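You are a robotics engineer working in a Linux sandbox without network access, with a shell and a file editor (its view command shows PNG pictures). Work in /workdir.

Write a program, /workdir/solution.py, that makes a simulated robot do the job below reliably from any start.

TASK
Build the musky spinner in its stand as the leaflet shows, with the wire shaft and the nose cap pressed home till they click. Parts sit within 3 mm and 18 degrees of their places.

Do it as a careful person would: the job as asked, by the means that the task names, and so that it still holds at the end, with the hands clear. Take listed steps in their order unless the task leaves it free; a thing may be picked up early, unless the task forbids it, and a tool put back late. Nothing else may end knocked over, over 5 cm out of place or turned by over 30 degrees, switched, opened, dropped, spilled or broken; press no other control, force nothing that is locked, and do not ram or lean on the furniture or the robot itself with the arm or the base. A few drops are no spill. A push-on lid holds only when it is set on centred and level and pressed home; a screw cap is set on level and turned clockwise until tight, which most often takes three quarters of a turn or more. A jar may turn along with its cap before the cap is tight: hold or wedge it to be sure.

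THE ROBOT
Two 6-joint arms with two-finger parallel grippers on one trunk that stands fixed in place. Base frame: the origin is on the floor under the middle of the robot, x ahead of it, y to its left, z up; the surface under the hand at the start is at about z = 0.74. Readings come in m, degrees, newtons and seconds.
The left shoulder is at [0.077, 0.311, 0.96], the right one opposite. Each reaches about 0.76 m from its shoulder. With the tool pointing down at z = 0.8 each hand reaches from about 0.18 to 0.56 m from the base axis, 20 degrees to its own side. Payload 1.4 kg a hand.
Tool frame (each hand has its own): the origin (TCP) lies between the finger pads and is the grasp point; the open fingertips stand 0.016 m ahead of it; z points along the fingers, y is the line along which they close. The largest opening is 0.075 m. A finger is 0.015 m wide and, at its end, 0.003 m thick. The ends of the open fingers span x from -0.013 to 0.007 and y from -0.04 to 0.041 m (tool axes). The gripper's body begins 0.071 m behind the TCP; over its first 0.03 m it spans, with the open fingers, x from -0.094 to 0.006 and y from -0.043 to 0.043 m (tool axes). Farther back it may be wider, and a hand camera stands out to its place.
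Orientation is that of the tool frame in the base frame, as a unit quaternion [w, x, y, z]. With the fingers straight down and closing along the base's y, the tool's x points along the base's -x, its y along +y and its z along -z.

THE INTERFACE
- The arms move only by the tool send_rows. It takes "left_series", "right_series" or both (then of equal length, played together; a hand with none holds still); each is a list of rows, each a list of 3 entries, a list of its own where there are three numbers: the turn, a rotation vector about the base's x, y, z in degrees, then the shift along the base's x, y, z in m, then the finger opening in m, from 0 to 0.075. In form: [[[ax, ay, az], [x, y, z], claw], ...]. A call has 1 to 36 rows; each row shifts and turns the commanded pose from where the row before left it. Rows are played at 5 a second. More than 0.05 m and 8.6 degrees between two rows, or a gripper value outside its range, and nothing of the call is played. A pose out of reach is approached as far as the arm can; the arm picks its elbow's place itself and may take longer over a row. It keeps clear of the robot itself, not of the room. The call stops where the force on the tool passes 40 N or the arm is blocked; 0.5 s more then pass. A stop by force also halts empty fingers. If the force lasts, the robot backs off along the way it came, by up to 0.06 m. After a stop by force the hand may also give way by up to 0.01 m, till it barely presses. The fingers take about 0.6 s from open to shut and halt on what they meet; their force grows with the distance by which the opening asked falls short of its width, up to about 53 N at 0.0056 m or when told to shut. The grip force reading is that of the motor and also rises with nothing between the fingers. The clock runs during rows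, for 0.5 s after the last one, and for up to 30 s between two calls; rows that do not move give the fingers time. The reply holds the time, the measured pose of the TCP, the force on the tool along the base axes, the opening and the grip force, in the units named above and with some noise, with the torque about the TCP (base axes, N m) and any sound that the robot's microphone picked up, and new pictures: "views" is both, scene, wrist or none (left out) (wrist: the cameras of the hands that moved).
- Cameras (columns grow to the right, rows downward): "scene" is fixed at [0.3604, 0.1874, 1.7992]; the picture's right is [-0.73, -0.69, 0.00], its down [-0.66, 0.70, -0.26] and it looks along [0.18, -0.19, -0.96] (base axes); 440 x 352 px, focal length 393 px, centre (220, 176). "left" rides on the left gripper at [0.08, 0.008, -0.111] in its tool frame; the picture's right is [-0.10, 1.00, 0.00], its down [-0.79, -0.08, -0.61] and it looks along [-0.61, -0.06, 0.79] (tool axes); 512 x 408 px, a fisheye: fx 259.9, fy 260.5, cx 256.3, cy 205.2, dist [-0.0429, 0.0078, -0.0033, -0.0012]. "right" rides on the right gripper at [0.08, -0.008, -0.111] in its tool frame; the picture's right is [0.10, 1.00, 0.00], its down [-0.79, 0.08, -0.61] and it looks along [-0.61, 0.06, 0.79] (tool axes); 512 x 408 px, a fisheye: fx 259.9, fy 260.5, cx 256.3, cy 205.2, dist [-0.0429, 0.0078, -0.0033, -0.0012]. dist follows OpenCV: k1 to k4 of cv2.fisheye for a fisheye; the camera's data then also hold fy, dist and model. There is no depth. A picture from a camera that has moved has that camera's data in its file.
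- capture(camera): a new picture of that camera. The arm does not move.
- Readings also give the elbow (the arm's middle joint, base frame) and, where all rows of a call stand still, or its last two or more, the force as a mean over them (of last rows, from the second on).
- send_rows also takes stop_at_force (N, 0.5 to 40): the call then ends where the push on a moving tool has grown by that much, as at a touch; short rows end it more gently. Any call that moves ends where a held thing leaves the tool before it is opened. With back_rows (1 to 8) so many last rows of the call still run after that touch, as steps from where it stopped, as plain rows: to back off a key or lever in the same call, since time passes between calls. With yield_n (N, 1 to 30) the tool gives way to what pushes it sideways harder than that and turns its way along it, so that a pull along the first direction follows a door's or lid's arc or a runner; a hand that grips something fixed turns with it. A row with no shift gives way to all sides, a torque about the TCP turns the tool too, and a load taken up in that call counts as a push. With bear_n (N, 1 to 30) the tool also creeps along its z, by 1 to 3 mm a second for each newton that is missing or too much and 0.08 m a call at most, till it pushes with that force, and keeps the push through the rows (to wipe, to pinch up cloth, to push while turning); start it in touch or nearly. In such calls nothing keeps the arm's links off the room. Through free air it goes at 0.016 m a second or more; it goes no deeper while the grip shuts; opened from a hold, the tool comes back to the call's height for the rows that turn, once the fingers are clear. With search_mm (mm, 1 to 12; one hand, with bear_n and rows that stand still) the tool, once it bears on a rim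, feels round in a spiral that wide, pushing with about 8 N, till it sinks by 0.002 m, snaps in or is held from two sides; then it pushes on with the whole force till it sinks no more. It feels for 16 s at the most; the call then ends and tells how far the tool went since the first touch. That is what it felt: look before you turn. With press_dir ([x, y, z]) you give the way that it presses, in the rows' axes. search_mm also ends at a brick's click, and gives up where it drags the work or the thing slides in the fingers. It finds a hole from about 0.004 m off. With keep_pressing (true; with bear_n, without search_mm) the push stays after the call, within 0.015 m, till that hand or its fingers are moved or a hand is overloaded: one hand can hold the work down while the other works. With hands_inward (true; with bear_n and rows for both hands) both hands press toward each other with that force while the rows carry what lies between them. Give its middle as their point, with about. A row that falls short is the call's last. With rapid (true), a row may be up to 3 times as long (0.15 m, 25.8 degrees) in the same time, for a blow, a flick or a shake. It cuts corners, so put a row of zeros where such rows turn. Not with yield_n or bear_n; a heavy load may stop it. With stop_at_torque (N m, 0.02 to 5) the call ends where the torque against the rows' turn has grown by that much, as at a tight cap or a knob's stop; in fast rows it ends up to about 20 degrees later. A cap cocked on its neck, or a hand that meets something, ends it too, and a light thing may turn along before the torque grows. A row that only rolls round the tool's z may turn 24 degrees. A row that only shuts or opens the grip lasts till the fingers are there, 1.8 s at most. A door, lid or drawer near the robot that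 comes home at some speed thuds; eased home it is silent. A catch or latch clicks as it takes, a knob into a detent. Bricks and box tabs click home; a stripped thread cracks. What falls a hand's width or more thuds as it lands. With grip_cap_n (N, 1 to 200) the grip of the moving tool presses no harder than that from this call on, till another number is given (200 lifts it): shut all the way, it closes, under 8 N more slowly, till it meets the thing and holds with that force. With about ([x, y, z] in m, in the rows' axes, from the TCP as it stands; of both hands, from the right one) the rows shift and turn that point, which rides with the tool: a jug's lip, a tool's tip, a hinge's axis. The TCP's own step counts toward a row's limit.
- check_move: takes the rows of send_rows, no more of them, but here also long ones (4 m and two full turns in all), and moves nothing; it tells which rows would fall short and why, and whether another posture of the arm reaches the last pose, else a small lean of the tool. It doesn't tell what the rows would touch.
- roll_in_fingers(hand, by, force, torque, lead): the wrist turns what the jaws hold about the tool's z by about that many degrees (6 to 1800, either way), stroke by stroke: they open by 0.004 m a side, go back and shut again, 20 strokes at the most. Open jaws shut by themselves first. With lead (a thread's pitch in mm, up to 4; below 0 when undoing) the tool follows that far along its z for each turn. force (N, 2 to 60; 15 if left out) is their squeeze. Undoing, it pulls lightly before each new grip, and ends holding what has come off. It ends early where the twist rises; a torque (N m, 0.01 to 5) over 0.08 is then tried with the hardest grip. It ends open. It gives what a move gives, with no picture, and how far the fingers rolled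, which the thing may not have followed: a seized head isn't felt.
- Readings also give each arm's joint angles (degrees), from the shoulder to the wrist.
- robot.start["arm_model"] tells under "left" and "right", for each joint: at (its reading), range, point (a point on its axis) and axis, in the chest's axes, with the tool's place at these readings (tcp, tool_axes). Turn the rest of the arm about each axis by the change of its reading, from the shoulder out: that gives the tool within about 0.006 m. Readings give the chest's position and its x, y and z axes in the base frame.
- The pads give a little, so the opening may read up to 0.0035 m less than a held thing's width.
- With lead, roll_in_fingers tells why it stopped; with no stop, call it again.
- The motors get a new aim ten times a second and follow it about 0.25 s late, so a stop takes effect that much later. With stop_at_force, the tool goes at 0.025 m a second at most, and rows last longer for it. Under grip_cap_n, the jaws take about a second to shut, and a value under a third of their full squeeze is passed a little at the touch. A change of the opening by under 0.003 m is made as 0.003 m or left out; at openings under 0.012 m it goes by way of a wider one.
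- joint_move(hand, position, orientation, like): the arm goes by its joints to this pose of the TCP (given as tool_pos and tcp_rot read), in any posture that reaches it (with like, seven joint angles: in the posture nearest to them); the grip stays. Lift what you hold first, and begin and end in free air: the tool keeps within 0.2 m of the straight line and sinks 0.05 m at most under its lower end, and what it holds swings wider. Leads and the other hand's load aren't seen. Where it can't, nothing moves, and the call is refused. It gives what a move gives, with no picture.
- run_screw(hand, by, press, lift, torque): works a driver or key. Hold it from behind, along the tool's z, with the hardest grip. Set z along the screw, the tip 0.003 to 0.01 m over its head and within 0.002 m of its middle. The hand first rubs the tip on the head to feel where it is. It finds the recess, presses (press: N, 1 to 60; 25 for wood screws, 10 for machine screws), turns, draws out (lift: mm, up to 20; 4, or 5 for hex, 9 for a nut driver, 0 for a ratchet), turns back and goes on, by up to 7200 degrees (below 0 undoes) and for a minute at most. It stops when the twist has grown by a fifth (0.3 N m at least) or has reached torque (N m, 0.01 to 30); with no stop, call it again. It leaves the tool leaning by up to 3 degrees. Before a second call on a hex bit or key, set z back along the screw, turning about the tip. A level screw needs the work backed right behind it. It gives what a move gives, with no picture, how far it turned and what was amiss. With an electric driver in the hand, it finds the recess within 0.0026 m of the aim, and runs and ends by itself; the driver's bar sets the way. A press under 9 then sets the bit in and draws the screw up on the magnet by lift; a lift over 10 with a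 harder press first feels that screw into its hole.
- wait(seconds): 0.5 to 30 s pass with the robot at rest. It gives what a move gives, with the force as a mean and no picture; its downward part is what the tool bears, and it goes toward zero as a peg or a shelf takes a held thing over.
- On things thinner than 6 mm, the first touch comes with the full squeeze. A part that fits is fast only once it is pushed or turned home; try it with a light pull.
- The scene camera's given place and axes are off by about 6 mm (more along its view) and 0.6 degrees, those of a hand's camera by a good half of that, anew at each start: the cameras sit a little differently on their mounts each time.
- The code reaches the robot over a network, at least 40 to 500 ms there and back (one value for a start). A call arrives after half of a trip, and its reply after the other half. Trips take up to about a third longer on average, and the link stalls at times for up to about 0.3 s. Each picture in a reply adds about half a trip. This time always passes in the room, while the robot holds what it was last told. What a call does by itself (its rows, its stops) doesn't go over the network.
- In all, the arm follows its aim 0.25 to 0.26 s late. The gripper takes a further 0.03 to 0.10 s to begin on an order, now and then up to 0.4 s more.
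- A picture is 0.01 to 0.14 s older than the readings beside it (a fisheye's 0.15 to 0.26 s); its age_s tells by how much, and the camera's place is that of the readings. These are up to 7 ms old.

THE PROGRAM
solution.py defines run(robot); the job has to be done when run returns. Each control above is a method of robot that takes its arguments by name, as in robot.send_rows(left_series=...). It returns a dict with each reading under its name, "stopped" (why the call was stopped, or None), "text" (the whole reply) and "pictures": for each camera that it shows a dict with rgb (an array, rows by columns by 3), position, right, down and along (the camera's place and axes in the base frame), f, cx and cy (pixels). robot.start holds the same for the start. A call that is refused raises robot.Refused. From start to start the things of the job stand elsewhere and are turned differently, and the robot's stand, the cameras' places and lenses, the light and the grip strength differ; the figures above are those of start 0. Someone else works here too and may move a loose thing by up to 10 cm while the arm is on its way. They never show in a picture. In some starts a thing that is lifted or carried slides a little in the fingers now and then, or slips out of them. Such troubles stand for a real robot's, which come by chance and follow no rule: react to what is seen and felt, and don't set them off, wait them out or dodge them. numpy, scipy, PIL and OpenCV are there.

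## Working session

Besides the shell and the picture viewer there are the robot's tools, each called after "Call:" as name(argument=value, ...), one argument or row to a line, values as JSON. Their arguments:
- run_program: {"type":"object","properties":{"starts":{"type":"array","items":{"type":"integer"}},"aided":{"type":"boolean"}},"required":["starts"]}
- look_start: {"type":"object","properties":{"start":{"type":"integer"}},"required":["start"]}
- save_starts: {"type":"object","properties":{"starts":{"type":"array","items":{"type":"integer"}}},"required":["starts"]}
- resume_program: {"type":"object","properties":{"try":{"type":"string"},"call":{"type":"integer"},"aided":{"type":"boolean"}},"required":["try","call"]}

Start 0 reads:
time: 0.0
left_tool_pos: [0.2636, 0.4593, 0.9703]
left_tcp_rot: [-0.003, -0.001, 1.0, 0.004]
left_wrist_force: [0.6, 0.9, 0.1]
left_torque: [0.01, 0.03, -0.01]
left_opening: 0.075
left_finger_force: 0.0
left_joint angles: [-32.4, 4.9, 0.0, 101.8, 73.3, 90.6, -32.3]
left_elbow: [0.0961, 0.323, 1.223]
right_tool_pos: [0.3163, -0.1078, 0.9716]
right_tcp_rot: [0.002, -0.003, 1.0, -0.002]
right_wrist_force: [0.5, -0.4, -0.5]
right_torque: [0.01, -0.01, 0.0]
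right_opening: 0.075
right_finger_force: 0.0
right_joint angles: [32.8, 18.6, 0.0, 84.8, 76.6, 90.3, 32.5]
right_elbow: [0.148, -0.2441, 1.2101]
chest position: [-0.0001, -0.0001, 0.9599]
chest axes: [[1.0, 0.0004, 0.0], [-0.0004, 1.0, 0.0], [0.0, 0.0, 1.0]]
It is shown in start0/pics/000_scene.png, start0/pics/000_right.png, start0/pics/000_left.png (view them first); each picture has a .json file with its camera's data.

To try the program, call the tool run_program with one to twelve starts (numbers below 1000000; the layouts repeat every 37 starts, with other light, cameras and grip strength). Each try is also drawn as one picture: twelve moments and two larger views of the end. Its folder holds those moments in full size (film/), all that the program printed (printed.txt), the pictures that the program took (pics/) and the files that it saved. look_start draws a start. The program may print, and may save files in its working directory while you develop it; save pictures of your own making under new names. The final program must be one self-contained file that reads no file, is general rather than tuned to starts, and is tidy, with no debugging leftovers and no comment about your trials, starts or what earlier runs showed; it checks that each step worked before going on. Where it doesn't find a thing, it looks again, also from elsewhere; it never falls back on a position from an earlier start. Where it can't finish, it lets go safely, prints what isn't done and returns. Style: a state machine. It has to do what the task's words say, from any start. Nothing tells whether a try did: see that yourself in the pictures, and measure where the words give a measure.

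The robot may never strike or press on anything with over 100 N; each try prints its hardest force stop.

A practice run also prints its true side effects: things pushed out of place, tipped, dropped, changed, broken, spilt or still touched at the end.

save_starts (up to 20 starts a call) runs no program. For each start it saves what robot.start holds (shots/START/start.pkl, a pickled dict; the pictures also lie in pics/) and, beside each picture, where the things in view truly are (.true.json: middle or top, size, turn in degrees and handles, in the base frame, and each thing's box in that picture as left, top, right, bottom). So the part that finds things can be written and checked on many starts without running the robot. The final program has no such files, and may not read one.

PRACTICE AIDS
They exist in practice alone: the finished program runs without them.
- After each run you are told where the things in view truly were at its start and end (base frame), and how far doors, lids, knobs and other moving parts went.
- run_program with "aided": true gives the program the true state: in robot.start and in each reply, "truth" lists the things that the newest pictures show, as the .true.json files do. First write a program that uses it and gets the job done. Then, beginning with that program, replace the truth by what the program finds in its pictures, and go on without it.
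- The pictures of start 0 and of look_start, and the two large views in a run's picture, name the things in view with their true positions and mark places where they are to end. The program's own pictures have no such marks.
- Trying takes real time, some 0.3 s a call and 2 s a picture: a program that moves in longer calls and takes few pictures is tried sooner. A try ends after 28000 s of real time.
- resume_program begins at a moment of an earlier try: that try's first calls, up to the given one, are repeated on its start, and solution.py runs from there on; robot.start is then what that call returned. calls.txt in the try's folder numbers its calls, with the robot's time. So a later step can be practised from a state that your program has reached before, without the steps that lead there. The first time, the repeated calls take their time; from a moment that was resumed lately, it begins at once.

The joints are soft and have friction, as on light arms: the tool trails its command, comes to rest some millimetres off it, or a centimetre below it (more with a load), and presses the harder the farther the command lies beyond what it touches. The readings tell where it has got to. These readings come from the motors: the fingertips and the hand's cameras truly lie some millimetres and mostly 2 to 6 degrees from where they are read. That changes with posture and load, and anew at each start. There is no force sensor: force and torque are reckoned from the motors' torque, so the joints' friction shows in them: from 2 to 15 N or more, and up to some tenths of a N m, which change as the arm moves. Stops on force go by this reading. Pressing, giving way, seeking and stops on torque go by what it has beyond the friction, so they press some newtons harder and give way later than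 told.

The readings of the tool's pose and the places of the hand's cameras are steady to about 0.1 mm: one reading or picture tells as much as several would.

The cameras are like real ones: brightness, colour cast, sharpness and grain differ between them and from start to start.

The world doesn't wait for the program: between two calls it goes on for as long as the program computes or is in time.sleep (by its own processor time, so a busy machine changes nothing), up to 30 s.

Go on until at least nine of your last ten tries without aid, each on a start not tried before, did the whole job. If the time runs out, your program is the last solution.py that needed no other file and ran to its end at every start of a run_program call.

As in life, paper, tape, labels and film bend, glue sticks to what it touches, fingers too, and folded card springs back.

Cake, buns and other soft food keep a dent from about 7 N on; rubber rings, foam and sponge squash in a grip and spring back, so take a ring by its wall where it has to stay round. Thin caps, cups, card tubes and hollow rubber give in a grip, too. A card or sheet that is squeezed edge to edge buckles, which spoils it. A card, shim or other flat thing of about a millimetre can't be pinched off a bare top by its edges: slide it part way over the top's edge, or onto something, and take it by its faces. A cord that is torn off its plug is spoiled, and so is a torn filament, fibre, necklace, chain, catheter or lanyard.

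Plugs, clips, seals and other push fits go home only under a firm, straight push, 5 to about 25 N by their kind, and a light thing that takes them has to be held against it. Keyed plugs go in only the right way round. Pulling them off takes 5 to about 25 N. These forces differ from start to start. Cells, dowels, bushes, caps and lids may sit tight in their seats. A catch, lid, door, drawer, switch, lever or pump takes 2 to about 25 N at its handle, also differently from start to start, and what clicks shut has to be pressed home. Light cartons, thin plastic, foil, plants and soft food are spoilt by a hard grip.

```bash
cd /workdir; ls -laR . | head -50; cat start0/pics/*.json; nproc; free -g; python3 -V; pip list 2>/dev/null
```

```text
.:
total 16
drwxr-xr-x  4 agent agent 4096 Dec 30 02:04 .
drwxr-xr-x 22 root  root  4096 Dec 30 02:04 ..
drwxr-xr-x  2 agent agent 4096 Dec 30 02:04 pics
drwxr-xr-x  3 agent agent 4096 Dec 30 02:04 start0

./pics:
total 8
drwxr-xr-x 2 agent agent 4096 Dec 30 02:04 .
drwxr-xr-x 4 agent agent 4096 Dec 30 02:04 ..

./start0:
total 12
drwxr-xr-x 3 agent agent 4096 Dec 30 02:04 .
drwxr-xr-x 4 agent agent 4096 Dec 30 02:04 ..
drwxr-xr-x 2 agent agent 4096 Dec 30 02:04 pics

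./start0/pics:
total 748
drwxr-xr-x 2 agent agent   4096 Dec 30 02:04 .
drwxr-xr-x 3 agent agent   4096 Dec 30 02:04 ..
-rw-r--r-- 1 agent agent    277 Jan  1  1970 000_left.json
-rw-r--r-- 1 agent agent 269239 Jan  1  1970 000_left.png
-rw-r--r-- 1 agent agent    278 Jan  1  1970 000_right.json
-rw-r--r-- 1 agent agent 251582 Jan  1  1970 000_right.png
-rw-r--r-- 1 agent agent    198 Jan  1  1970 000_scene.json
-rw-r--r-- 1 agent agent 219349 Jan  1  1970 000_scene.png
{"position": [0.1836, 0.4651, 1.0811], "right": [0.0965, 0.9953, 0.0087], "down": [0.7902, -0.0819, 0.6074], "along": [0.6052, -0.0518, -0.7944], "f": 259.9, "cx": 256.3, "cy": 205.2, "fy": 260.5, "dist": [-0.0429, 0.0078, -0.0033, -0.0012], "model": "fisheye", "age_s": 0.244}{"position": [0.2346, -0.1156, 1.0824], "right": [-0.1013, 0.9948, -0.0033], "down": [0.7845, 0.0819, 0.6147], "along": [0.6117, 0.0597, -0.7888], "f": 259.9, "cx": 256.3, "cy": 205.2, "fy": 260.5, "dist": [-0.0429, 0.0078, -0.0033, -0.0012], "model": "fisheye", "age_s": 0.196}{"position": [0.3604, 0.1874, 1.7992], "right": [-0.7284, -0.6852, 0.0], "down": [-0.661, 0.7027, -0.2633], "along": [0.1804, -0.1918, -0.9647], "f": 392.8, "cx": 220.0, "cy": 176.0, "age_s": 0.099}2
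               total        used        free      shared  buff/cache   available
Mem:               3           0           3           0           0           3
Swap:              0           0           0
Python 3.13.15
```

View /workdir/start0/pics/000_scene.png

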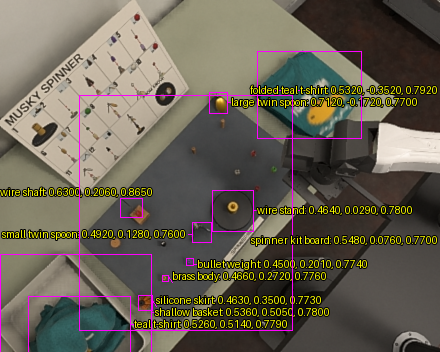

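View /workdir/start0/pics/000_right.png

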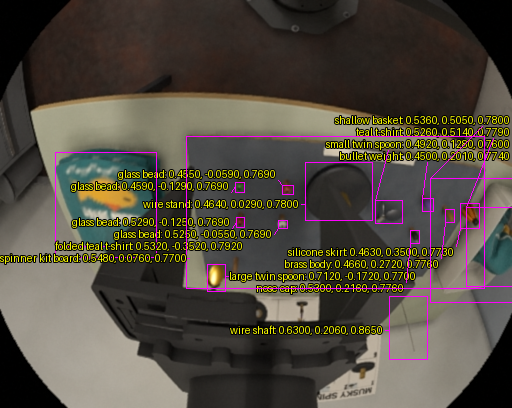

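View /workdir/start0/pics/000_left.png

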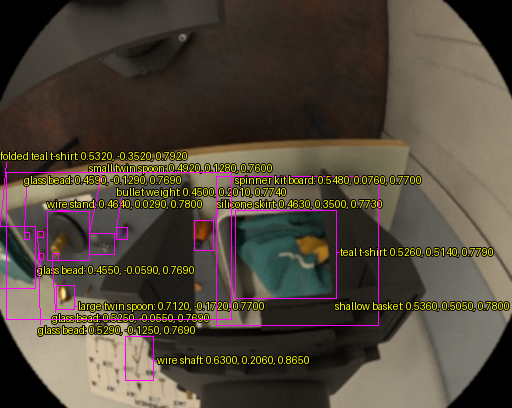

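Call:
save_starts(
  starts=[0,1,2,3,4,5,6,7,8,9,10,11,12,13,14,15,16,17,18,19],
)

```text
shots/0: start.pkl, pics/000_scene.true.json, pics/000_right.true.json, pics/000_left.true.json
shots/1: start.pkl, pics/000_scene.true.json, pics/000_right.true.json, pics/000_left.true.json
shots/2: start.pkl, pics/000_scene.true.json, pics/000_right.true.json, pics/000_left.true.json
shots/3: start.pkl, pics/000_scene.true.json, pics/000_right.true.json, pics/000_left.true.json
shots/4: start.pkl, pics/000_scene.true.json, pics/000_right.true.json, pics/000_left.true.json
shots/5: start.pkl, pics/000_scene.true.json, pics/000_right.true.json, pics/000_left.true.json
shots/6: start.pkl, pics/000_scene.true.json, pics/000_right.true.json, pics/000_left.true.json
shots/7: start.pkl, pics/000_scene.true.json, pics/000_right.true.json, pics/000_left.true.json
shots/8: start.pkl, pics/000_scene.true.json, pics/000_right.true.json, pics/000_left.true.json
shots/9: start.pkl, pics/000_scene.true.json, pics/000_right.true.json, pics/000_left.true.json
shots/10: start.pkl, pics/000_scene.true.json, pics/000_right.true.json, pics/000_left.true.json
shots/11: start.pkl, pics/000_scene.true.json, pics/000_right.true.json, pics/000_left.true.json
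shots/12: start.pkl, pics/000_scene.true.json, pics/000_right.true.json, pics/000_left.true.json
shots/13: start.pkl, pics/000_scene.true.json, pics/000_right.true.json, pics/000_left.true.json
shots/14: start.pkl, pics/000_scene.true.json, pics/000_right.true.json, pics/000_left.true.json
shots/15: start.pkl, pics/000_scene.true.json, pics/000_right.true.json, pics/000_left.true.json
shots/16: start.pkl, pics/000_scene.true.json, pics/000_right.true.json, pics/000_left.true.json
shots/17: start.pkl, pics/000_scene.true.json, pics/000_right.true.json, pics/000_left.true.json
shots/18: start.pkl, pics/000_scene.true.json, pics/000_right.true.json, pics/000_left.true.json
shots/19: start.pkl, pics/000_scene.true.json, pics/000_right.true.json, pics/000_left.true.json
```

```bash
cd /workdir; cat shots/0/pics/000_scene.true.json; echo; cat shots/1/pics/000_scene.true.json; echo; python3 -c "
import pickle
s=pickle.load(open('shots/0/start.pkl','rb'))
for k,v in s.items():
    if k=='pictures':
        for c,p in v.items(): print(c,{a:(b if a!='rgb' else b.shape) for a,b in p.items()})
    else: print(k,':',v)
"
python3 -c "
from PIL import Image
im=Image.open('shots/0/pics/000_scene.png'); im.resize((1320,1056),Image.LANCZOS).save('pics/s0_scene.png')
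im=Image.open('shots/0/pics/000_right.png'); im.resize((1280,1020),Image.LANCZOS).save('pics/s0_right.png')
"
```

```text
{"time_s": 0.0, "things": [{"name": "wire stand", "centre": [0.464, 0.029, 0.78], "size": [0.11, 0.11, 0.062], "yaw": 106.0, "tilt": 0, "foot_top_z": [0.749, 0.811], "box": [212, 190, 253, 231]}, {"name": "silicone skirt", "centre": [0.463, 0.35, 0.773], "size": [0.032, 0.032, 0.048], "yaw": 39.0, "tilt": 0, "foot_top_z": [0.749, 0.797], "box": [138, 295, 152, 310]}, {"name": "bullet weight", "centre": [0.45, 0.201, 0.774], "size": [0.016, 0.016, 0.022], "yaw": -87.0, "tilt": 0, "foot_top_z": [0.763, 0.785], "box": [186, 258, 193, 265]}, {"name": "glass bead", "centre": [0.455, -0.059, 0.769], "size": [0.014, 0.014, 0.012], "yaw": -87.0, "tilt": 0, "foot_top_z": [0.763, 0.775]}, {"name": "brass body", "centre": [0.466, 0.272, 0.776], "size": [0.014, 0.014, 0.026], "yaw": -87.0, "tilt": 0, "foot_top_z": [0.763, 0.789], "box": [162, 275, 168, 281]}, {"name": "glass bead", "centre": [0.459, -0.129, 0.769], "size": [0.014, 0.014, 0.012], "yaw": -87.0, "tilt": 0, "foot_top_z": [0.763, 0.775]}, {"name": "large twin spoon", "centre": [0.712, -0.172, 0.77], "size": [0.068, 0.03, 0.052], "yaw": 167.0, "tilt": 8, "foot_top_z": [0.74, 0.801], "box": [209, 92, 227, 113]}, {"name": "glass bead", "centre": [0.525, -0.055, 0.769], "size": [0.014, 0.014, 0.012], "yaw": -87.0, "tilt": 0, "foot_top_z": [0.763, 0.775]}, {"name": "glass bead", "centre": [0.529, -0.125, 0.769], "size": [0.014, 0.014, 0.012], "yaw": -87.0, "tilt": 0, "foot_top_z": [0.763, 0.775]}, {"name": "small twin spoon", "centre": [0.492, 0.128, 0.76], "size": [0.054, 0.023, 0.042], "yaw": -110.0, "tilt": 104, "foot_top_z": [0.744, 0.776], "box": [192, 222, 211, 242]}, {"name": "wire shaft", "centre":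 [0.63, 0.206, 0.865], "size": [0.016, 0.016, 0.219], "yaw": -87.0, "tilt": 0, "foot_top_z": [0.755, 0.974], "box": [120, 198, 142, 217]}, {"name": "nose cap", "centre": [0.53, 0.216, 0.776], "size": [0.014, 0.014, 0.026], "yaw": -87.0, "tilt": 0, "foot_top_z": [0.763, 0.789]}, {"name": "teal t-shirt", "centre": [0.526, 0.514, 0.779], "corners": [[0.441, 0.553, 0.754], [0.458, 0.405, 0.748], [0.626, 0.486, 0.75], [0.591, 0.613, 0.753]], "top_z": 0.872, "own_corners": [[0.521, 0.434, 0.746], [0.503, 0.509, 0.745], [0.624, 0.531, 0.745], [0.453, 0.453, 0.747]], "lies_open": 0.17, "neck": [0.579, 0.606, 0.746], "box": [28, 296, 130, 352]}, {"name": "shallow basket", "centre": [0.536, 0.505, 0.78], "size": [0.3, 0.225, 0.08], "yaw": 0.0, "tilt": 0, "foot_top_z": [0.74, 0.82], "box": [0, 254, 151, 352]}, {"name": "folded teal t-shirt", "centre": [0.532, -0.352, 0.792], "size": [0.215, 0.244, 0.021], "yaw": -90.0, "tilt": 0, "foot_top_z": [0.781, 0.802], "box": [257, 51, 361, 138]}, {"name": "spinner kit board", "centre": [0.548, 0.076, 0.77], "size": [0.56, 0.34, 0.06], "yaw": -87.0, "tilt": 0, "foot_top_z": [0.74, 0.8], "box": [79, 95, 292, 330]}]}
{"time_s": 0.0, "things": [{"name": "wire stand", "centre": [0.476, -0.031, 0.78], "size": [0.11, 0.11, 0.062], "yaw": 92.0, "tilt": 0, "foot_top_z": [0.749, 0.811], "box": [187, 175, 225, 211]}, {"name": "silicone skirt", "centre": [0.446, 0.266, 0.773], "size": [0.032, 0.032, 0.048], "yaw": -154.0, "tilt": 0, "foot_top_z": [0.749, 0.797], "box": [130, 266, 143, 279]}, {"name": "bullet weight", "centre": [0.396, 0.154, 0.774], "size": [0.016, 0.016, 0.022], "yaw": -91.0, "tilt": 0, "foot_top_z": [0.763, 0.785], "box": [176, 251, 182, 258]}, {"name": "glass bead", "centre": [0.38, -0.106, 0.769], "size": [0.014, 0.014, 0.012], "yaw":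 -91.0, "tilt": 0, "foot_top_z": [0.763, 0.775]}, {"name": "brass body", "centre": [0.418, 0.223, 0.776], "size": [0.014, 0.014, 0.026], "yaw": -91.0, "tilt": 0, "foot_top_z": [0.763, 0.789], "box": [151, 263, 157, 270]}, {"name": "glass bead", "centre": [0.378, -0.176, 0.769], "size": [0.014, 0.014, 0.012], "yaw": -91.0, "tilt": 0, "foot_top_z": [0.763, 0.775]}, {"name": "large twin spoon", "centre": [0.587, -0.205, 0.775], "size": [0.068, 0.03, 0.052], "yaw": -117.0, "tilt": 0, "foot_top_z": [0.749, 0.801], "box": [210, 123, 231, 138]}, {"name": "glass bead", "centre": [0.45, -0.107, 0.769], "size": [0.014, 0.014, 0.012], "yaw": -91.0, "tilt": 0, "foot_top_z": [0.763, 0.775]}, {"name": "glass bead", "centre": [0.448, -0.177, 0.769], "size": [0.014, 0.014, 0.012], "yaw": -91.0, "tilt": 0, "foot_top_z": [0.763, 0.775]}, {"name": "small twin spoon", "centre": [0.419, 0.152, 0.76], "size": [0.054, 0.023, 0.042], "yaw": -171.0, "tilt": 104, "foot_top_z": [0.744, 0.776], "box": [168, 238, 186, 257]}, {"name": "wire shaft", "centre": [0.576, 0.145, 0.865], "size": [0.016, 0.016, 0.219], "yaw": -91.0, "tilt": 0, "foot_top_z": [0.755, 0.974], "box": [124, 180, 140, 211]}, {"name": "nose cap", "centre": [0.476, 0.162, 0.776], "size": [0.014, 0.014, 0.026], "yaw": -91.0, "tilt": 0, "foot_top_z": [0.763, 0.789]}, {"name": "teal t-shirt", "centre": [0.476, 0.464, 0.779], "corners": [[0.391, 0.503, 0.754], [0.408, 0.355, 0.748], [0.576, 0.436, 0.75], [0.541, 0.563, 0.753]], "top_z": 0.872, "own_corners": [[0.471, 0.383, 0.746], [0.453, 0.459, 0.745], [0.574, 0.481, 0.745], [0.403, 0.403, 0.747]], "lies_open": 0.17, "neck": [0.529, 0.556, 0.746], "box": [25, 284, 121, 327]}, {"name": "shallow basket", "centre": [0.486, 0.455, 0.78], "size": [0.3, 0.225, 0.08], "yaw": 0.0, "tilt": 0,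 "foot_top_z": [0.74, 0.82], "box": [0, 241, 140, 352]}, {"name": "spinner kit board", "centre": [0.483, 0.022, 0.77], "size": [0.56, 0.34, 0.06], "yaw": -91.0, "tilt": 0, "foot_top_z": [0.74, 0.8], "box": [79, 111, 299, 317]}, {"name": "folded teal t-shirt", "centre": [0.482, -0.402, 0.792], "size": [0.215, 0.244, 0.021], "yaw": -90.0, "tilt": 0, "foot_top_z": [0.781, 0.802], "box": [243, 70, 328, 143]}]}
stopped : None
text : time: 0.0
left_tool_pos: [0.2636, 0.4593, 0.9703]
left_tcp_rot: [-0.003, -0.001, 1.0, 0.004]
left_wrist_force: [0.6, 0.9, 0.1]
left_torque: [0.01, 0.03, -0.01]
left_opening: 0.075
left_finger_force: 0.0
left_joint angles: [-32.4, 4.9, 0.0, 101.8, 73.3, 90.6, -32.3]
left_elbow: [0.0961, 0.323, 1.223]
right_tool_pos: [0.3163, -0.1078, 0.9716]
right_tcp_rot: [0.002, -0.003, 1.0, -0.002]
right_wrist_force: [0.5, -0.4, -0.5]
right_torque: [0.01, -0.01, 0.0]
right_opening: 0.075
right_finger_force: 0.0
right_joint angles: [32.8, 18.6, 0.0, 84.8, 76.6, 90.3, 32.5]
right_elbow: [0.148, -0.2441, 1.2101]
chest position: [-0.0001, -0.0001, 0.9599]
chest axes: [[1.0, 0.0004, 0.0], [-0.0004, 1.0, 0.0], [0.0, 0.0, 1.0]]
time : 0.0
left_tool_pos : [0.2636, 0.4593, 0.9703]
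left_tcp_rot : [-0.003, -0.001, 1.0, 0.004]
left_wrist_force : [0.6, 0.9, 0.1]
left_torque : [0.01, 0.03, -0.01]
left_opening : 0.075
left_finger_force : 0.0
left_joint angles : [-32.4, 4.9, 0.0, 101.8, 73.3, 90.6, -32.3]
left_elbow : [0.0961, 0.323, 1.223]
right_tool_pos : [0.3163, -0.1078, 0.9716]
right_tcp_rot : [0.002, -0.003, 1.0, -0.002]
right_wrist_force : [0.5, -0.4, -0.5]
right_torque : [0.01, -0.01, 0.0]
right_opening : 0.075
right_finger_force : 0.0
right_joint angles : [32.8, 18.6, 0.0, 84.8, 76.6, 90.3, 32.5]
right_elbow : [0.148, -0.2441, 1.2101]
chest position : [-0.0001, -0.0001, 0.9599]
chest axes : [[1.0, 0.0004, 0.0], [-0.0004, 1.0, 0.0], [0.0, 0.0, 1.0]]
scene {'position': array([0.3604, 0.1874, 1.7992]), 'right': array([-0.7284, -0.6852,  0.    ]), 'down': array([-0.661 ,  0.7027, -0.2633]), 'along': array([ 0.1804, -0.1918, -0.9647]), 'f': 392.8, 'cx': 220.0, 'cy': 176.0, 'age_s': 0.099, 'rgb': (352, 440, 3)}
right {'position': array([ 0.2346, -0.1156,  1.0824]), 'right': array([-0.1013,  0.9948, -0.0033]), 'down': array([0.7845, 0.0819, 0.6147]), 'along': array([ 0.6117,  0.0597, -0.7888]), 'f': 259.9, 'cx': 256.3, 'cy': 205.2, 'fy': 260.5, 'dist': array([-0.0429,  0.0078, -0.0033, -0.0012]), 'model': 'fisheye', 'age_s': 0.196, 'rgb': (408, 512, 3)}
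left {'position': array([0.1836, 0.4651, 1.0811]), 'right': array([0.0965, 0.9953, 0.0087]), 'down': array([ 0.7902, -0.0819,  0.6074]), 'along': array([ 0.6052, -0.0518, -0.7944]), 'f': 259.9, 'cx': 256.3, 'cy': 205.2, 'fy': 260.5, 'dist': array([-0.0429,  0.0078, -0.0033, -0.0012]), 'model': 'fisheye', 'age_s': 0.244, 'rgb': (408, 512, 3)}
arm_model : {'left': {'at': [-32.44, 4.85, 0.0, 101.76, 73.34, 90.57, -32.35], 'range': [[-148.0, 173.0], [-88.0, 118.0], [0.0, 0.0], [2.0, 175.0], [-88.0, 88.0], [2.0, 178.0], [-118.0, 118.0]], 'point': [[0.06, 0.3, -0.0409], [0.0769, 0.3107, 0.0], [0.0769, 0.3107, 0.0], [0.0957, 0.3227, 0.2631], [0.3084, 0.4578, 0.2505], [0.3417, 0.4791, 0.1766], [0.3082, 0.4582, 0.1412]], 'axis': [[0.0, 0.0, -1.0], [-0.5364, 0.844, 0.0], [0.0, 0.0, 0.0], [-0.5364, 0.844, 0.0], [-0.5364, 0.844, 0.0], [0.844, 0.5364, 0.0009], [0.0045, -0.0088, 1.0]], 'slides': [False, False, False, False, False, False, False], 'tcp': [0.2637, 0.4593, 0.0104], 'tool_axes': [[-1.0, -0.0016, 0.0045], [-0.0016, 1.0, 0.0088], [-0.0045, 0.0088, -1.0]]}, 'right': {'at': [32.77, 18.55, 0.0, 84.78, 76.6, 90.27, 32.52], 'range': [[-148.0, 173.0], [-88.0, 118.0], [0.0, 0.0], [2.0, 175.0], [-88.0, 88.0], [2.0, 178.0], [-118.0, 118.0]], 'point': [[0.06, -0.3, -0.0409], [0.0768, -0.2892, 0.0], [0.0768, -0.2892, 0.0], [0.1474, -0.2437, 0.2503], [0.3595, -0.1071, 0.2522], [0.3928, -0.0857, 0.1782], [0.3597, -0.1072, 0.1429]], 'axis': [[0.0, 0.0, 1.0], [-0.5413, 0.8408, 0.0], [0.0, 0.0, 0.0], [-0.5413, 0.8408, 0.0], [-0.5413, 0.8408, 0.0], [-0.8408, -0.5413, -0.0012], [0.0036, -0.0033, -1.0]], 'slides': [False, False, False, False, False, False, False], 'tcp': [0.3162, -0.1079, 0.0117], 'tool_axes': [[-1.0, -0.0045, -0.0036], [-0.0045, 1.0, -0.0033], [0.0036, -0.0033, -1.0]]}}
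```

View /workdir/pics/s0_scene.png

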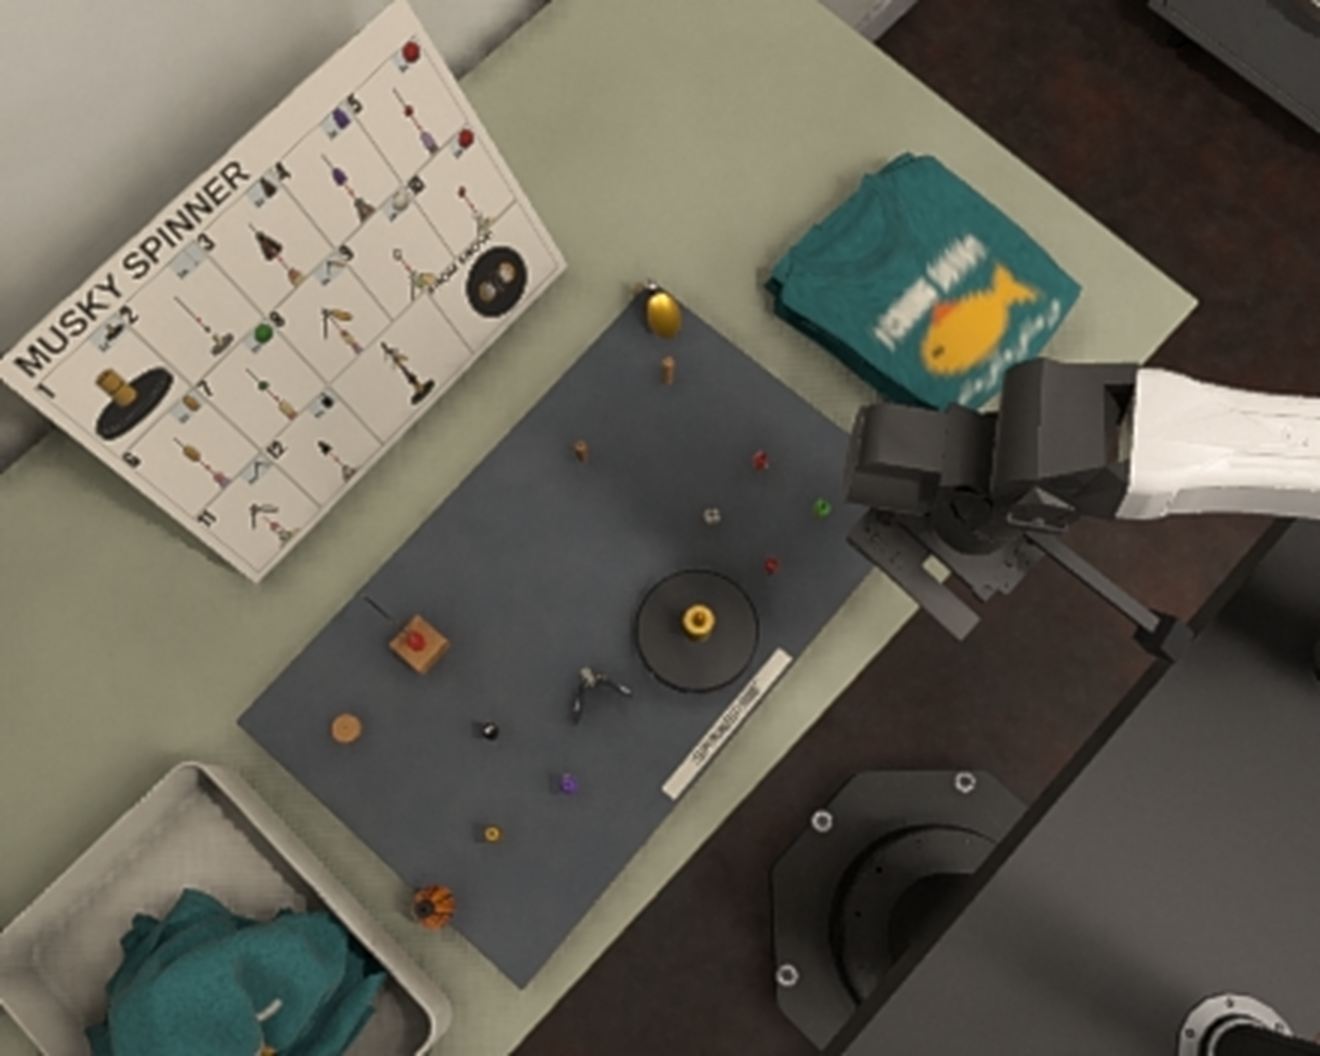

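View /workdir/pics/s0_right.png

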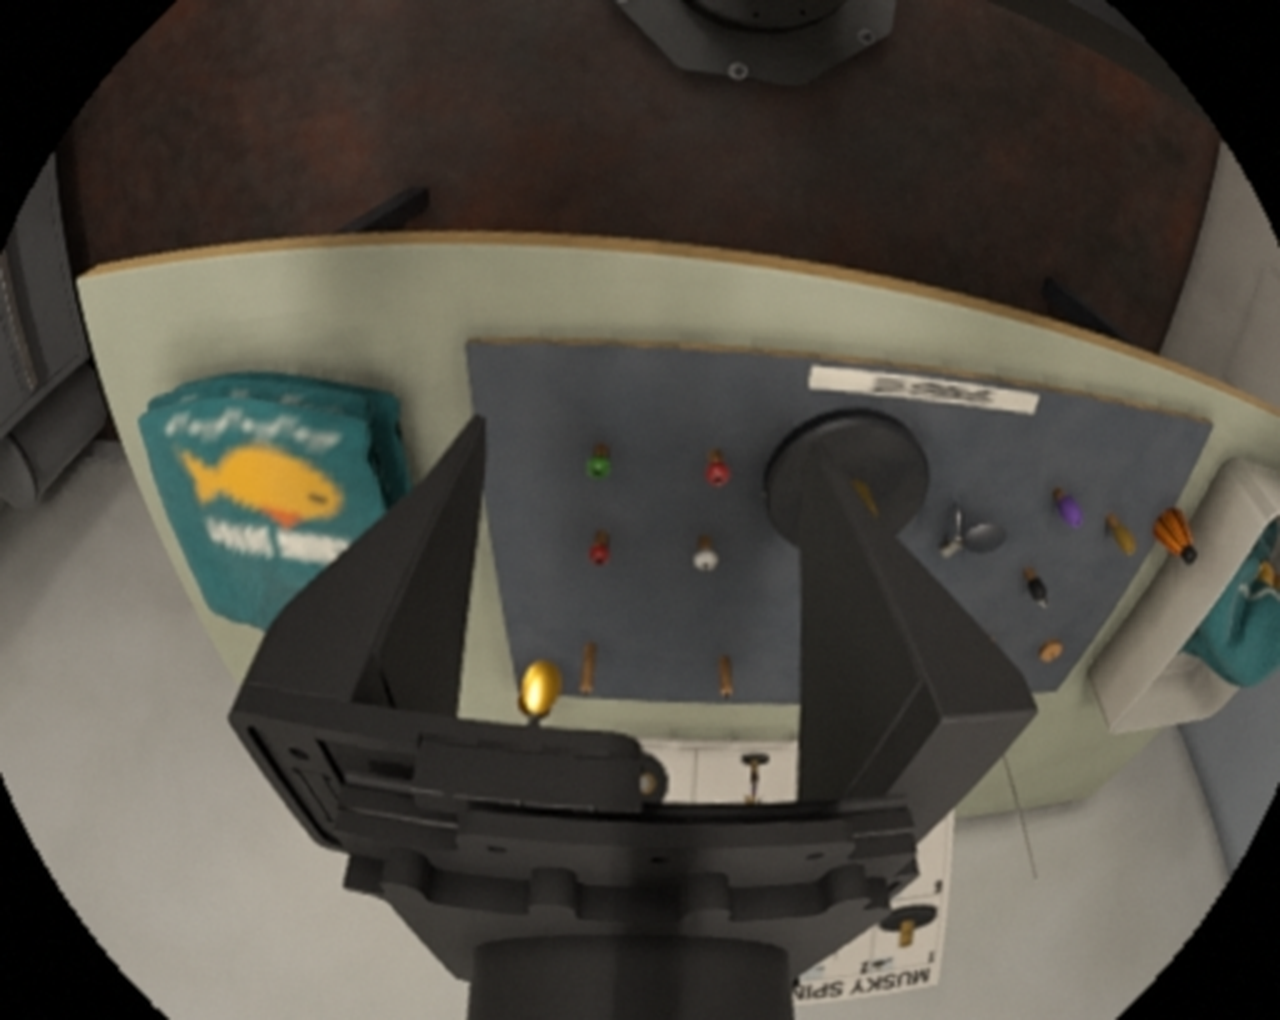

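```bash
cd /workdir; python3 -c "
from PIL import Image
W=Image.new('RGB',(440*4,352*3))
for i in range(12):
    W.paste(Image.open(f'shots/{i}/pics/000_scene.png'),((i%4)*440,(i//4)*352))
W.save('pics/m1.png')
import json
for i in range(20):
    d={}
    th=json.load(open(f'shots/{i}/pics/000_scene.true.json'))['things']
    print(i)
    for t in th:
        if 'shirt' in t['name']: continue
        print('   ',t['name'],t['centre'],t.get('yaw'),t.get('tilt'),t.get('foot_top_z'), t.get('size'))
" | head -120
```

```text
0
    wire stand [0.464, 0.029, 0.78] 106.0 0 [0.749, 0.811] [0.11, 0.11, 0.062]
    silicone skirt [0.463, 0.35, 0.773] 39.0 0 [0.749, 0.797] [0.032, 0.032, 0.048]
    bullet weight [0.45, 0.201, 0.774] -87.0 0 [0.763, 0.785] [0.016, 0.016, 0.022]
    glass bead [0.455, -0.059, 0.769] -87.0 0 [0.763, 0.775] [0.014, 0.014, 0.012]
    brass body [0.466, 0.272, 0.776] -87.0 0 [0.763, 0.789] [0.014, 0.014, 0.026]
    glass bead [0.459, -0.129, 0.769] -87.0 0 [0.763, 0.775] [0.014, 0.014, 0.012]
    large twin spoon [0.712, -0.172, 0.77] 167.0 8 [0.74, 0.801] [0.068, 0.03, 0.052]
    glass bead [0.525, -0.055, 0.769] -87.0 0 [0.763, 0.775] [0.014, 0.014, 0.012]
    glass bead [0.529, -0.125, 0.769] -87.0 0 [0.763, 0.775] [0.014, 0.014, 0.012]
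    small twin spoon [0.492, 0.128, 0.76] -110.0 104 [0.744, 0.776] [0.054, 0.023, 0.042]
    wire shaft [0.63, 0.206, 0.865] -87.0 0 [0.755, 0.974] [0.016, 0.016, 0.219]
    nose cap [0.53, 0.216, 0.776] -87.0 0 [0.763, 0.789] [0.014, 0.014, 0.026]
    shallow basket [0.536, 0.505, 0.78] 0.0 0 [0.74, 0.82] [0.3, 0.225, 0.08]
    spinner kit board [0.548, 0.076, 0.77] -87.0 0 [0.74, 0.8] [0.56, 0.34, 0.06]
1
    wire stand [0.476, -0.031, 0.78] 92.0 0 [0.749, 0.811] [0.11, 0.11, 0.062]
    silicone skirt [0.446, 0.266, 0.773] -154.0 0 [0.749, 0.797] [0.032, 0.032, 0.048]
    bullet weight [0.396, 0.154, 0.774] -91.0 0 [0.763, 0.785] [0.016, 0.016, 0.022]
    glass bead [0.38, -0.106, 0.769] -91.0 0 [0.763, 0.775] [0.014, 0.014, 0.012]
    brass body [0.418, 0.223, 0.776] -91.0 0 [0.763, 0.789] [0.014, 0.014, 0.026]
    glass bead [0.378, -0.176, 0.769] -91.0 0 [0.763, 0.775] [0.014, 0.014, 0.012]
    large twin spoon [0.587, -0.205, 0.775] -117.0 0 [0.749, 0.801] [0.068, 0.03, 0.052]
    glass bead [0.45, -0.107, 0.769] -91.0 0 [0.763, 0.775] [0.014, 0.014, 0.012]
    glass bead [0.448, -0.177, 0.769] -91.0 0 [0.763, 0.775] [0.014, 0.014, 0.012]
    small twin spoon [0.419, 0.152, 0.76] -171.0 104 [0.744, 0.776] [0.054, 0.023, 0.042]
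    wire shaft [0.576, 0.145, 0.865] -91.0 0 [0.755, 0.974] [0.016, 0.016, 0.219]
    nose cap [0.476, 0.162, 0.776] -91.0 0 [0.763, 0.789] [0.014, 0.014, 0.026]
    shallow basket [0.486, 0.455, 0.78] 0.0 0 [0.74, 0.82] [0.3, 0.225, 0.08]
    spinner kit board [0.483, 0.022, 0.77] -91.0 0 [0.74, 0.8] [0.56, 0.34, 0.06]
2
    wire stand [0.441, 0.127, 0.78] -51.0 0 [0.749, 0.811] [0.11, 0.11, 0.062]
    silicone skirt [0.588, 0.397, 0.773] -109.0 0 [0.749, 0.797] [0.032, 0.032, 0.048]
    bullet weight [0.394, 0.255, 0.774] -92.0 0 [0.763, 0.785] [0.016, 0.016, 0.022]
    glass bead [0.377, -0.004, 0.769] -92.0 0 [0.763, 0.775] [0.014, 0.014, 0.012]
    brass body [0.416, 0.325, 0.776] -92.0 0 [0.763, 0.789] [0.014, 0.014, 0.026]
    glass bead [0.375, -0.074, 0.769] -92.0 0 [0.763, 0.775] [0.014, 0.014, 0.012]
    large twin spoon [0.581, -0.124, 0.775] -47.0 0 [0.749, 0.801] [0.068, 0.03, 0.052]
    glass bead [0.447, -0.006, 0.769] -92.0 0 [0.763, 0.775] [0.014, 0.014, 0.012]
    glass bead [0.445, -0.076, 0.769] -92.0 0 [0.763, 0.775] [0.014, 0.014, 0.012]
    small twin spoon [0.642, 0.004, 0.756] 160.0 93 [0.736, 0.775] [0.054, 0.023, 0.042]
    wire shaft [0.574, 0.246, 0.865] -92.0 0 [0.755, 0.974] [0.016, 0.016, 0.219]
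    nose cap [0.474, 0.263, 0.776] -92.0 0 [0.763, 0.789] [0.014, 0.014, 0.026]
    shallow basket [0.486, 0.555, 0.78] 0.0 0 [0.74, 0.82] [0.3, 0.225, 0.08]
3
    wire stand [0.438, 0.122, 0.78] 89.0 0 [0.749, 0.811] [0.11, 0.11, 0.062]
    silicone skirt [0.663, 0.339, 0.773] 176.0 0 [0.749, 0.797] [0.032, 0.032, 0.048]
    bullet weight [0.404, 0.274, 0.774] -92.0 0 [0.763, 0.785] [0.016, 0.016, 0.022]
    glass bead [0.384, 0.015, 0.769] -92.0 0 [0.763, 0.775] [0.014, 0.014, 0.012]
    brass body [0.427, 0.343, 0.776] -92.0 0 [0.763, 0.789] [0.014, 0.014, 0.026]
    glass bead [0.381, -0.055, 0.769] -92.0 0 [0.763, 0.775] [0.014, 0.014, 0.012]
    large twin spoon [0.508, -0.058, 0.775] 115.0 0 [0.749, 0.801] [0.068, 0.03, 0.052]
    glass bead [0.454, 0.012, 0.769] -92.0 0 [0.763, 0.775] [0.014, 0.014, 0.012]
    glass bead [0.451, -0.058, 0.769] -92.0 0 [0.763, 0.775] [0.014, 0.014, 0.012]
    small twin spoon [0.557, 0.079, 0.76] -36.0 104 [0.744, 0.776] [0.054, 0.023, 0.042]
    wire shaft [0.584, 0.262, 0.865] -92.0 0 [0.755, 0.974] [0.016, 0.016, 0.219]
    nose cap [0.485, 0.281, 0.776] -92.0 0 [0.763, 0.789] [0.014, 0.014, 0.026]
    shallow basket [0.486, 0.555, 0.78] 0.0 0 [0.74, 0.82] [0.3, 0.225, 0.08]
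    spinner kit board [0.489, 0.14, 0.77] -92.0 0 [0.74, 0.8] [0.56, 0.34, 0.06]
4
    wire stand [0.493, 0.098, 0.78] 162.0 0 [0.749, 0.811] [0.11, 0.11, 0.062]
    silicone skirt [0.487, 0.343, 0.773] -162.0 0 [0.749, 0.797] [0.032, 0.032, 0.048]
    bullet weight [0.44, 0.22, 0.774] -89.0 0 [0.763, 0.785] [0.016, 0.016, 0.022]
    glass bead [0.437, -0.04, 0.769] -89.0 0 [0.763, 0.775] [0.014, 0.014, 0.012]
    brass body [0.459, 0.29, 0.776] -89.0 0 [0.763, 0.789] [0.014, 0.014, 0.026]
    glass bead [0.439, -0.11, 0.769] -89.0 0 [0.763, 0.775] [0.014, 0.014, 0.012]
    large twin spoon [0.522, -0.177, 0.775] 172.0 0 [0.749, 0.801] [0.068, 0.03, 0.052]
    glass bead [0.507, -0.039, 0.769] -89.0 0 [0.763, 0.775] [0.014, 0.014, 0.012]
    glass bead [0.509, -0.109, 0.769] -89.0 0 [0.763, 0.775] [0.014, 0.014, 0.012]
    small twin spoon [0.614, 0.287, 0.761] -17.0 85 [0.748, 0.775] [0.054, 0.023, 0.042]
    wire shaft [0.621, 0.219, 0.865] -89.0 0 [0.755, 0.974] [0.016, 0.016, 0.219]
    nose cap [0.52, 0.232, 0.776] -89.0 0 [0.763, 0.789] [0.014, 0.014, 0.026]
    spinner kit board [0.534, 0.092, 0.77] -89.0 0 [0.74, 0.8] [0.56, 0.34, 0.06]
    shallow basket [0.536, 0.505, 0.78] 0.0 0 [0.74, 0.82] [0.3, 0.225, 0.08]
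5
    wire stand [0.531, 0.079, 0.78] 13.0 0 [0.749, 0.811] [0.11, 0.11, 0.062]
    silicone skirt [0.551, 0.258, 0.773] -78.0 0 [0.749, 0.797] [0.032, 0.032, 0.048]
    bullet weight [0.461, 0.203, 0.774] -89.0 0 [0.763, 0.785] [0.016, 0.016, 0.022]
    glass bead [0.456, -0.057, 0.769] -89.0 0 [0.763, 0.775] [0.014, 0.014, 0.012]
    brass body [0.48, 0.273, 0.776] -89.0 0 [0.763, 0.789] [0.014, 0.014, 0.026]
    glass bead [0.457, -0.127, 0.769] -89.0 0 [0.763, 0.775] [0.014, 0.014, 0.012]
    large twin spoon [0.592, -0.113, 0.775] -28.0 0 [0.749, 0.801] [0.068, 0.03, 0.052]
    glass bead [0.526, -0.056, 0.769] -89.0 0 [0.763, 0.775] [0.014, 0.014, 0.012]
    glass bead [0.527, -0.126, 0.769] -89.0 0 [0.763, 0.775] [0.014, 0.014, 0.012]
    small twin spoon [0.655, 0.139, 0.76] 23.0 104 [0.744, 0.776] [0.054, 0.023, 0.042]
    wire shaft [0.641, 0.201, 0.865] -89.0 0 [0.755, 0.974] [0.016, 0.016, 0.219]
    nose cap [0.541, 0.215, 0.776] -89.0 0 [0.763, 0.789] [0.014, 0.014, 0.026]
    shallow basket [0.536, 0.505, 0.78] 0.0 0 [0.74, 0.82] [0.3, 0.225, 0.08]
6
    wire stand [0.423, 0.123, 0.78] -115.0 0 [0.749, 0.811] [0.11, 0.11, 0.062]
    silicone skirt [0.584, 0.404, 0.773] 67.0 0 [0.749, 0.797] [0.032, 0.032, 0.048]
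    bullet weight [0.402, 0.265, 0.774] -89.0 0 [0.763, 0.785] [0.016, 0.016, 0.022]
    glass bead [0.394, 0.005, 0.769] -89.0 0 [0.763, 0.775] [0.014, 0.014, 0.012]
    brass body [0.421, 0.336, 0.776] -89.0 0 [0.763, 0.789] [0.014, 0.014, 0.026]
    glass bead [0.395, -0.065, 0.769] -89.0 0 [0.763, 0.775] [0.014, 0.014, 0.012]
    large twin spoon [0.547, -0.111, 0.775] -10.0 0 [0.749, 0.801] [0.068, 0.03, 0.052]
    glass bead [0.464, 0.006, 0.769] -89.0 0 [0.763, 0.775] [0.014, 0.014, 0.012]
    glass bead [0.465, -0.064, 0.769] -89.0 0 [0.763, 0.775] [0.014, 0.014, 0.012]
    small twin spoon [0.535, 0.088, 0.76] 51.0 104 [0.744, 0.776] [0.054, 0.023, 0.042]
    wire shaft [0.582, 0.262, 0.865] -89.0 0 [0.755, 0.974] [0.016, 0.016, 0.219]
    nose cap [0.482, 0.276, 0.776] -89.0 0 [0.763, 0.789] [0.014, 0.014, 0.026]
    shallow basket [0.486, 0.555, 0.78] 0.0 0 [0.74, 0.82] [0.3, 0.225, 0.08]
7
    wire stand [0.458, 0.115, 0.78] -35.0 0 [0.749, 0.811] [0.11, 0.11, 0.062]
    silicone skirt [0.597, 0.305, 0.773] -64.0 0 [0.749, 0.797] [0.032, 0.032, 0.048]
    bullet weight [0.452, 0.221, 0.774] -91.0 0 [0.763, 0.785] [0.016, 0.016, 0.022]
    glass bead [0.439, -0.039, 0.769] -91.0 0 [0.763, 0.775] [0.014, 0.014, 0.012]
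    brass body [0.473, 0.29, 0.776] -91.0 0 [0.763, 0.789] [0.014, 0.014, 0.026]
    glass bead [0.438, -0.109, 0.769] -91.0 0 [0.763, 0.775] [0.014, 0.014, 0.012]
    large twin spoon [0.54, -0.158, 0.775] 14.0 0 [0.749, 0.801] [0.068, 0.03, 0.052]
    glass bead [0.509, -0.04, 0.769] -91.0 0 [0.763, 0.775] [0.014, 0.014, 0.012]
    glass bead [0.508, -0.11, 0.769] -91.0 0 [0.763, 0.775] [0.014, 0.014, 0.012]
    small twin spoon [0.615, 0.102, 0.76] 90.0 104 [0.744, 0.776] [0.054, 0.023, 0.042]
    wire shaft [0.632, 0.213, 0.865] -91.0 0 [0.755, 0.974] [0.016, 0.016, 0.219]
    nose cap [0.533, 0.23, 0.776] -91.0 0 [0.763, 0.789] [0.014, 0.014, 0.026]
    shallow basket [0.536, 0.505, 0.78] 0.0 0 [0.74, 0.82] [0.3, 0.225, 0.08]
8
    wire stand [0.579, 0.147, 0.78] -7.0 0 [0.749, 0.811] [0.11, 0.11, 0.062]
    silicone skirt [0.563, 0.366, 0.773] -101.0 0 [0.749, 0.797] [0.032, 0.032, 0.048]
    bullet weight [0.422, 0.254, 0.774] -90.0 0 [0.763, 0.785] [0.016, 0.016, 0.022]Exception ignored on flushing sys.stdout:
BrokenPipeError: [Errno 32] Broken pipe
```

View /workdir/pics/m1.png

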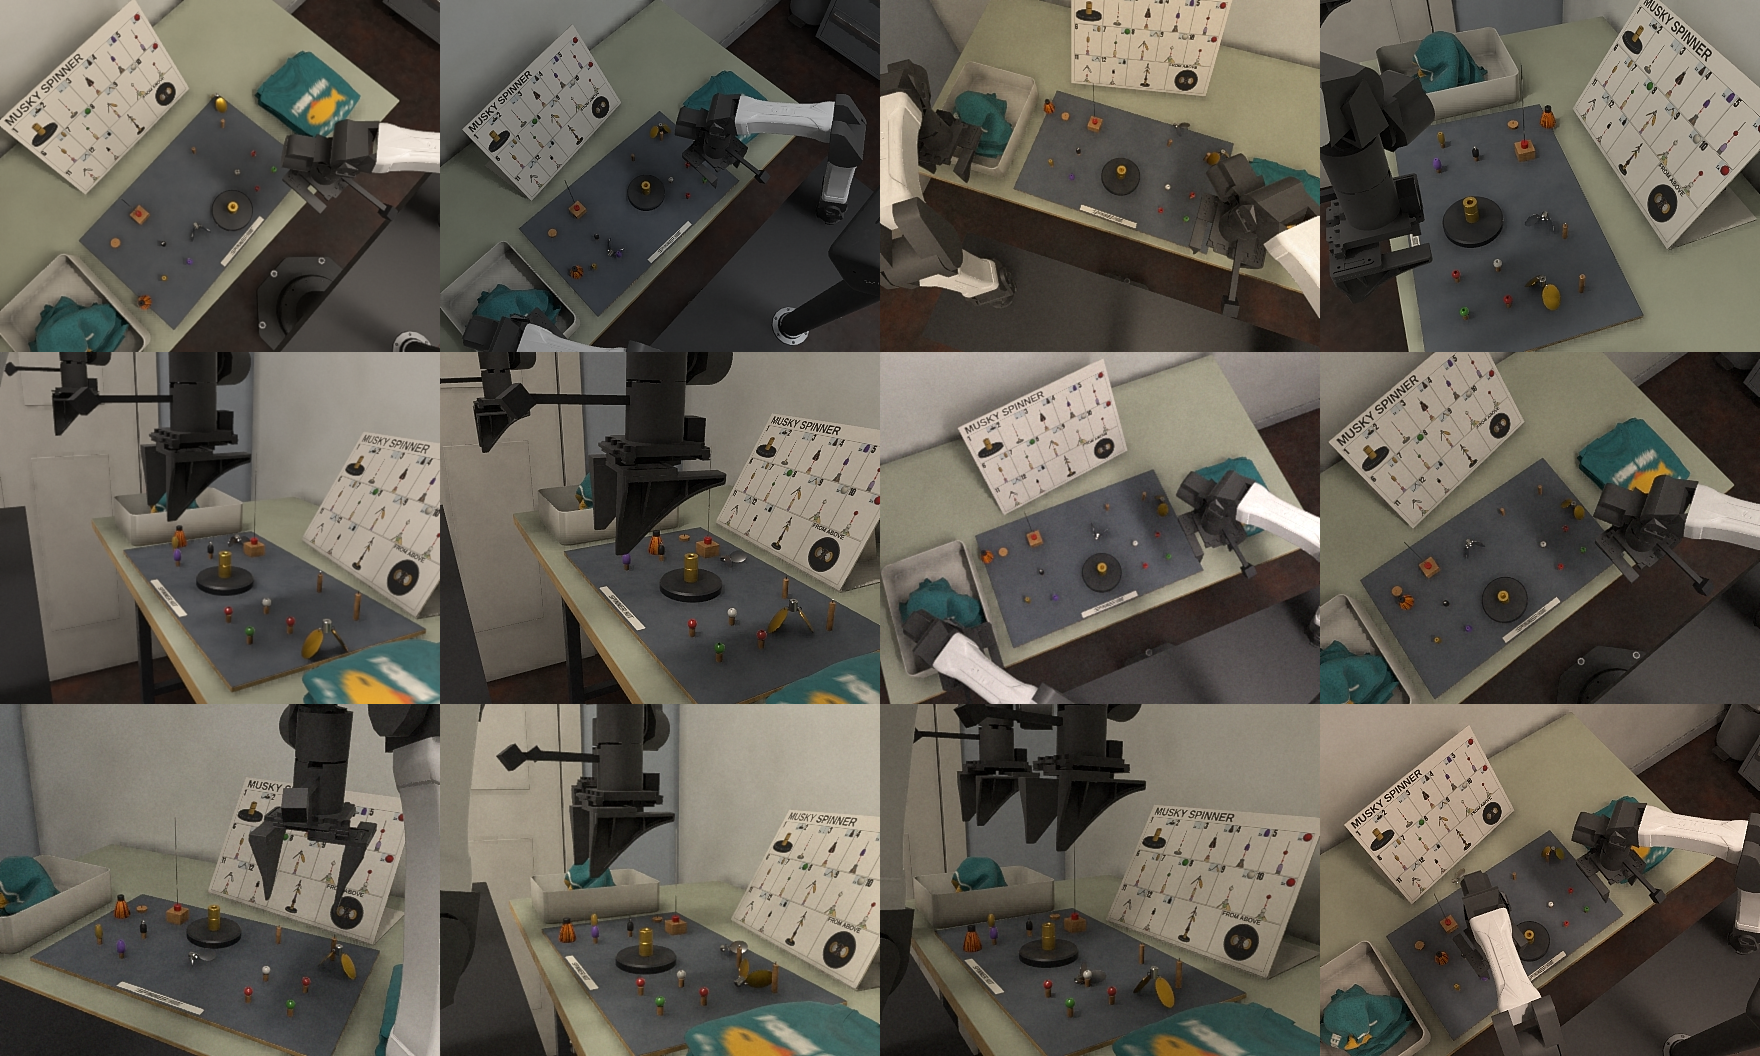

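Call:
save_starts(
  starts=[20,21,22,23,24,25,26,27,28,29,30,31,32,33,34,35,36,37,38,39],
)

```text
shots/20: start.pkl, pics/000_scene.true.json, pics/000_right.true.json, pics/000_left.true.json
shots/21: start.pkl, pics/000_scene.true.json, pics/000_right.true.json, pics/000_left.true.json
shots/22: start.pkl, pics/000_scene.true.json, pics/000_right.true.json, pics/000_left.true.json
shots/23: start.pkl, pics/000_scene.true.json, pics/000_right.true.json, pics/000_left.true.json
shots/24: start.pkl, pics/000_scene.true.json, pics/000_right.true.json, pics/000_left.true.json
shots/25: start.pkl, pics/000_scene.true.json, pics/000_right.true.json, pics/000_left.true.json
shots/26: start.pkl, pics/000_scene.true.json, pics/000_right.true.json, pics/000_left.true.json
shots/27: start.pkl, pics/000_scene.true.json, pics/000_right.true.json, pics/000_left.true.json
shots/28: start.pkl, pics/000_scene.true.json, pics/000_right.true.json, pics/000_left.true.json
shots/29: start.pkl, pics/000_scene.true.json, pics/000_right.true.json, pics/000_left.true.json
shots/30: start.pkl, pics/000_scene.true.json, pics/000_right.true.json, pics/000_left.true.json
shots/31: start.pkl, pics/000_scene.true.json, pics/000_right.true.json, pics/000_left.true.json
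shots/32: start.pkl, pics/000_scene.true.json, pics/000_right.true.json, pics/000_left.true.json
shots/33: start.pkl, pics/000_scene.true.json, pics/000_right.true.json, pics/000_left.true.json
shots/34: start.pkl, pics/000_scene.true.json, pics/000_right.true.json, pics/000_left.true.json
shots/35: start.pkl, pics/000_scene.true.json, pics/000_right.true.json, pics/000_left.true.json
shots/36: start.pkl, pics/000_scene.true.json, pics/000_right.true.json, pics/000_left.true.json
shots/37: start.pkl, pics/000_scene.true.json, pics/000_right.true.json, pics/000_left.true.json
shots/38: start.pkl, pics/000_scene.true.json, pics/000_right.true.json, pics/000_left.true.json
shots/39: start.pkl, pics/000_scene.true.json, pics/000_right.true.json, pics/000_left.true.json
```

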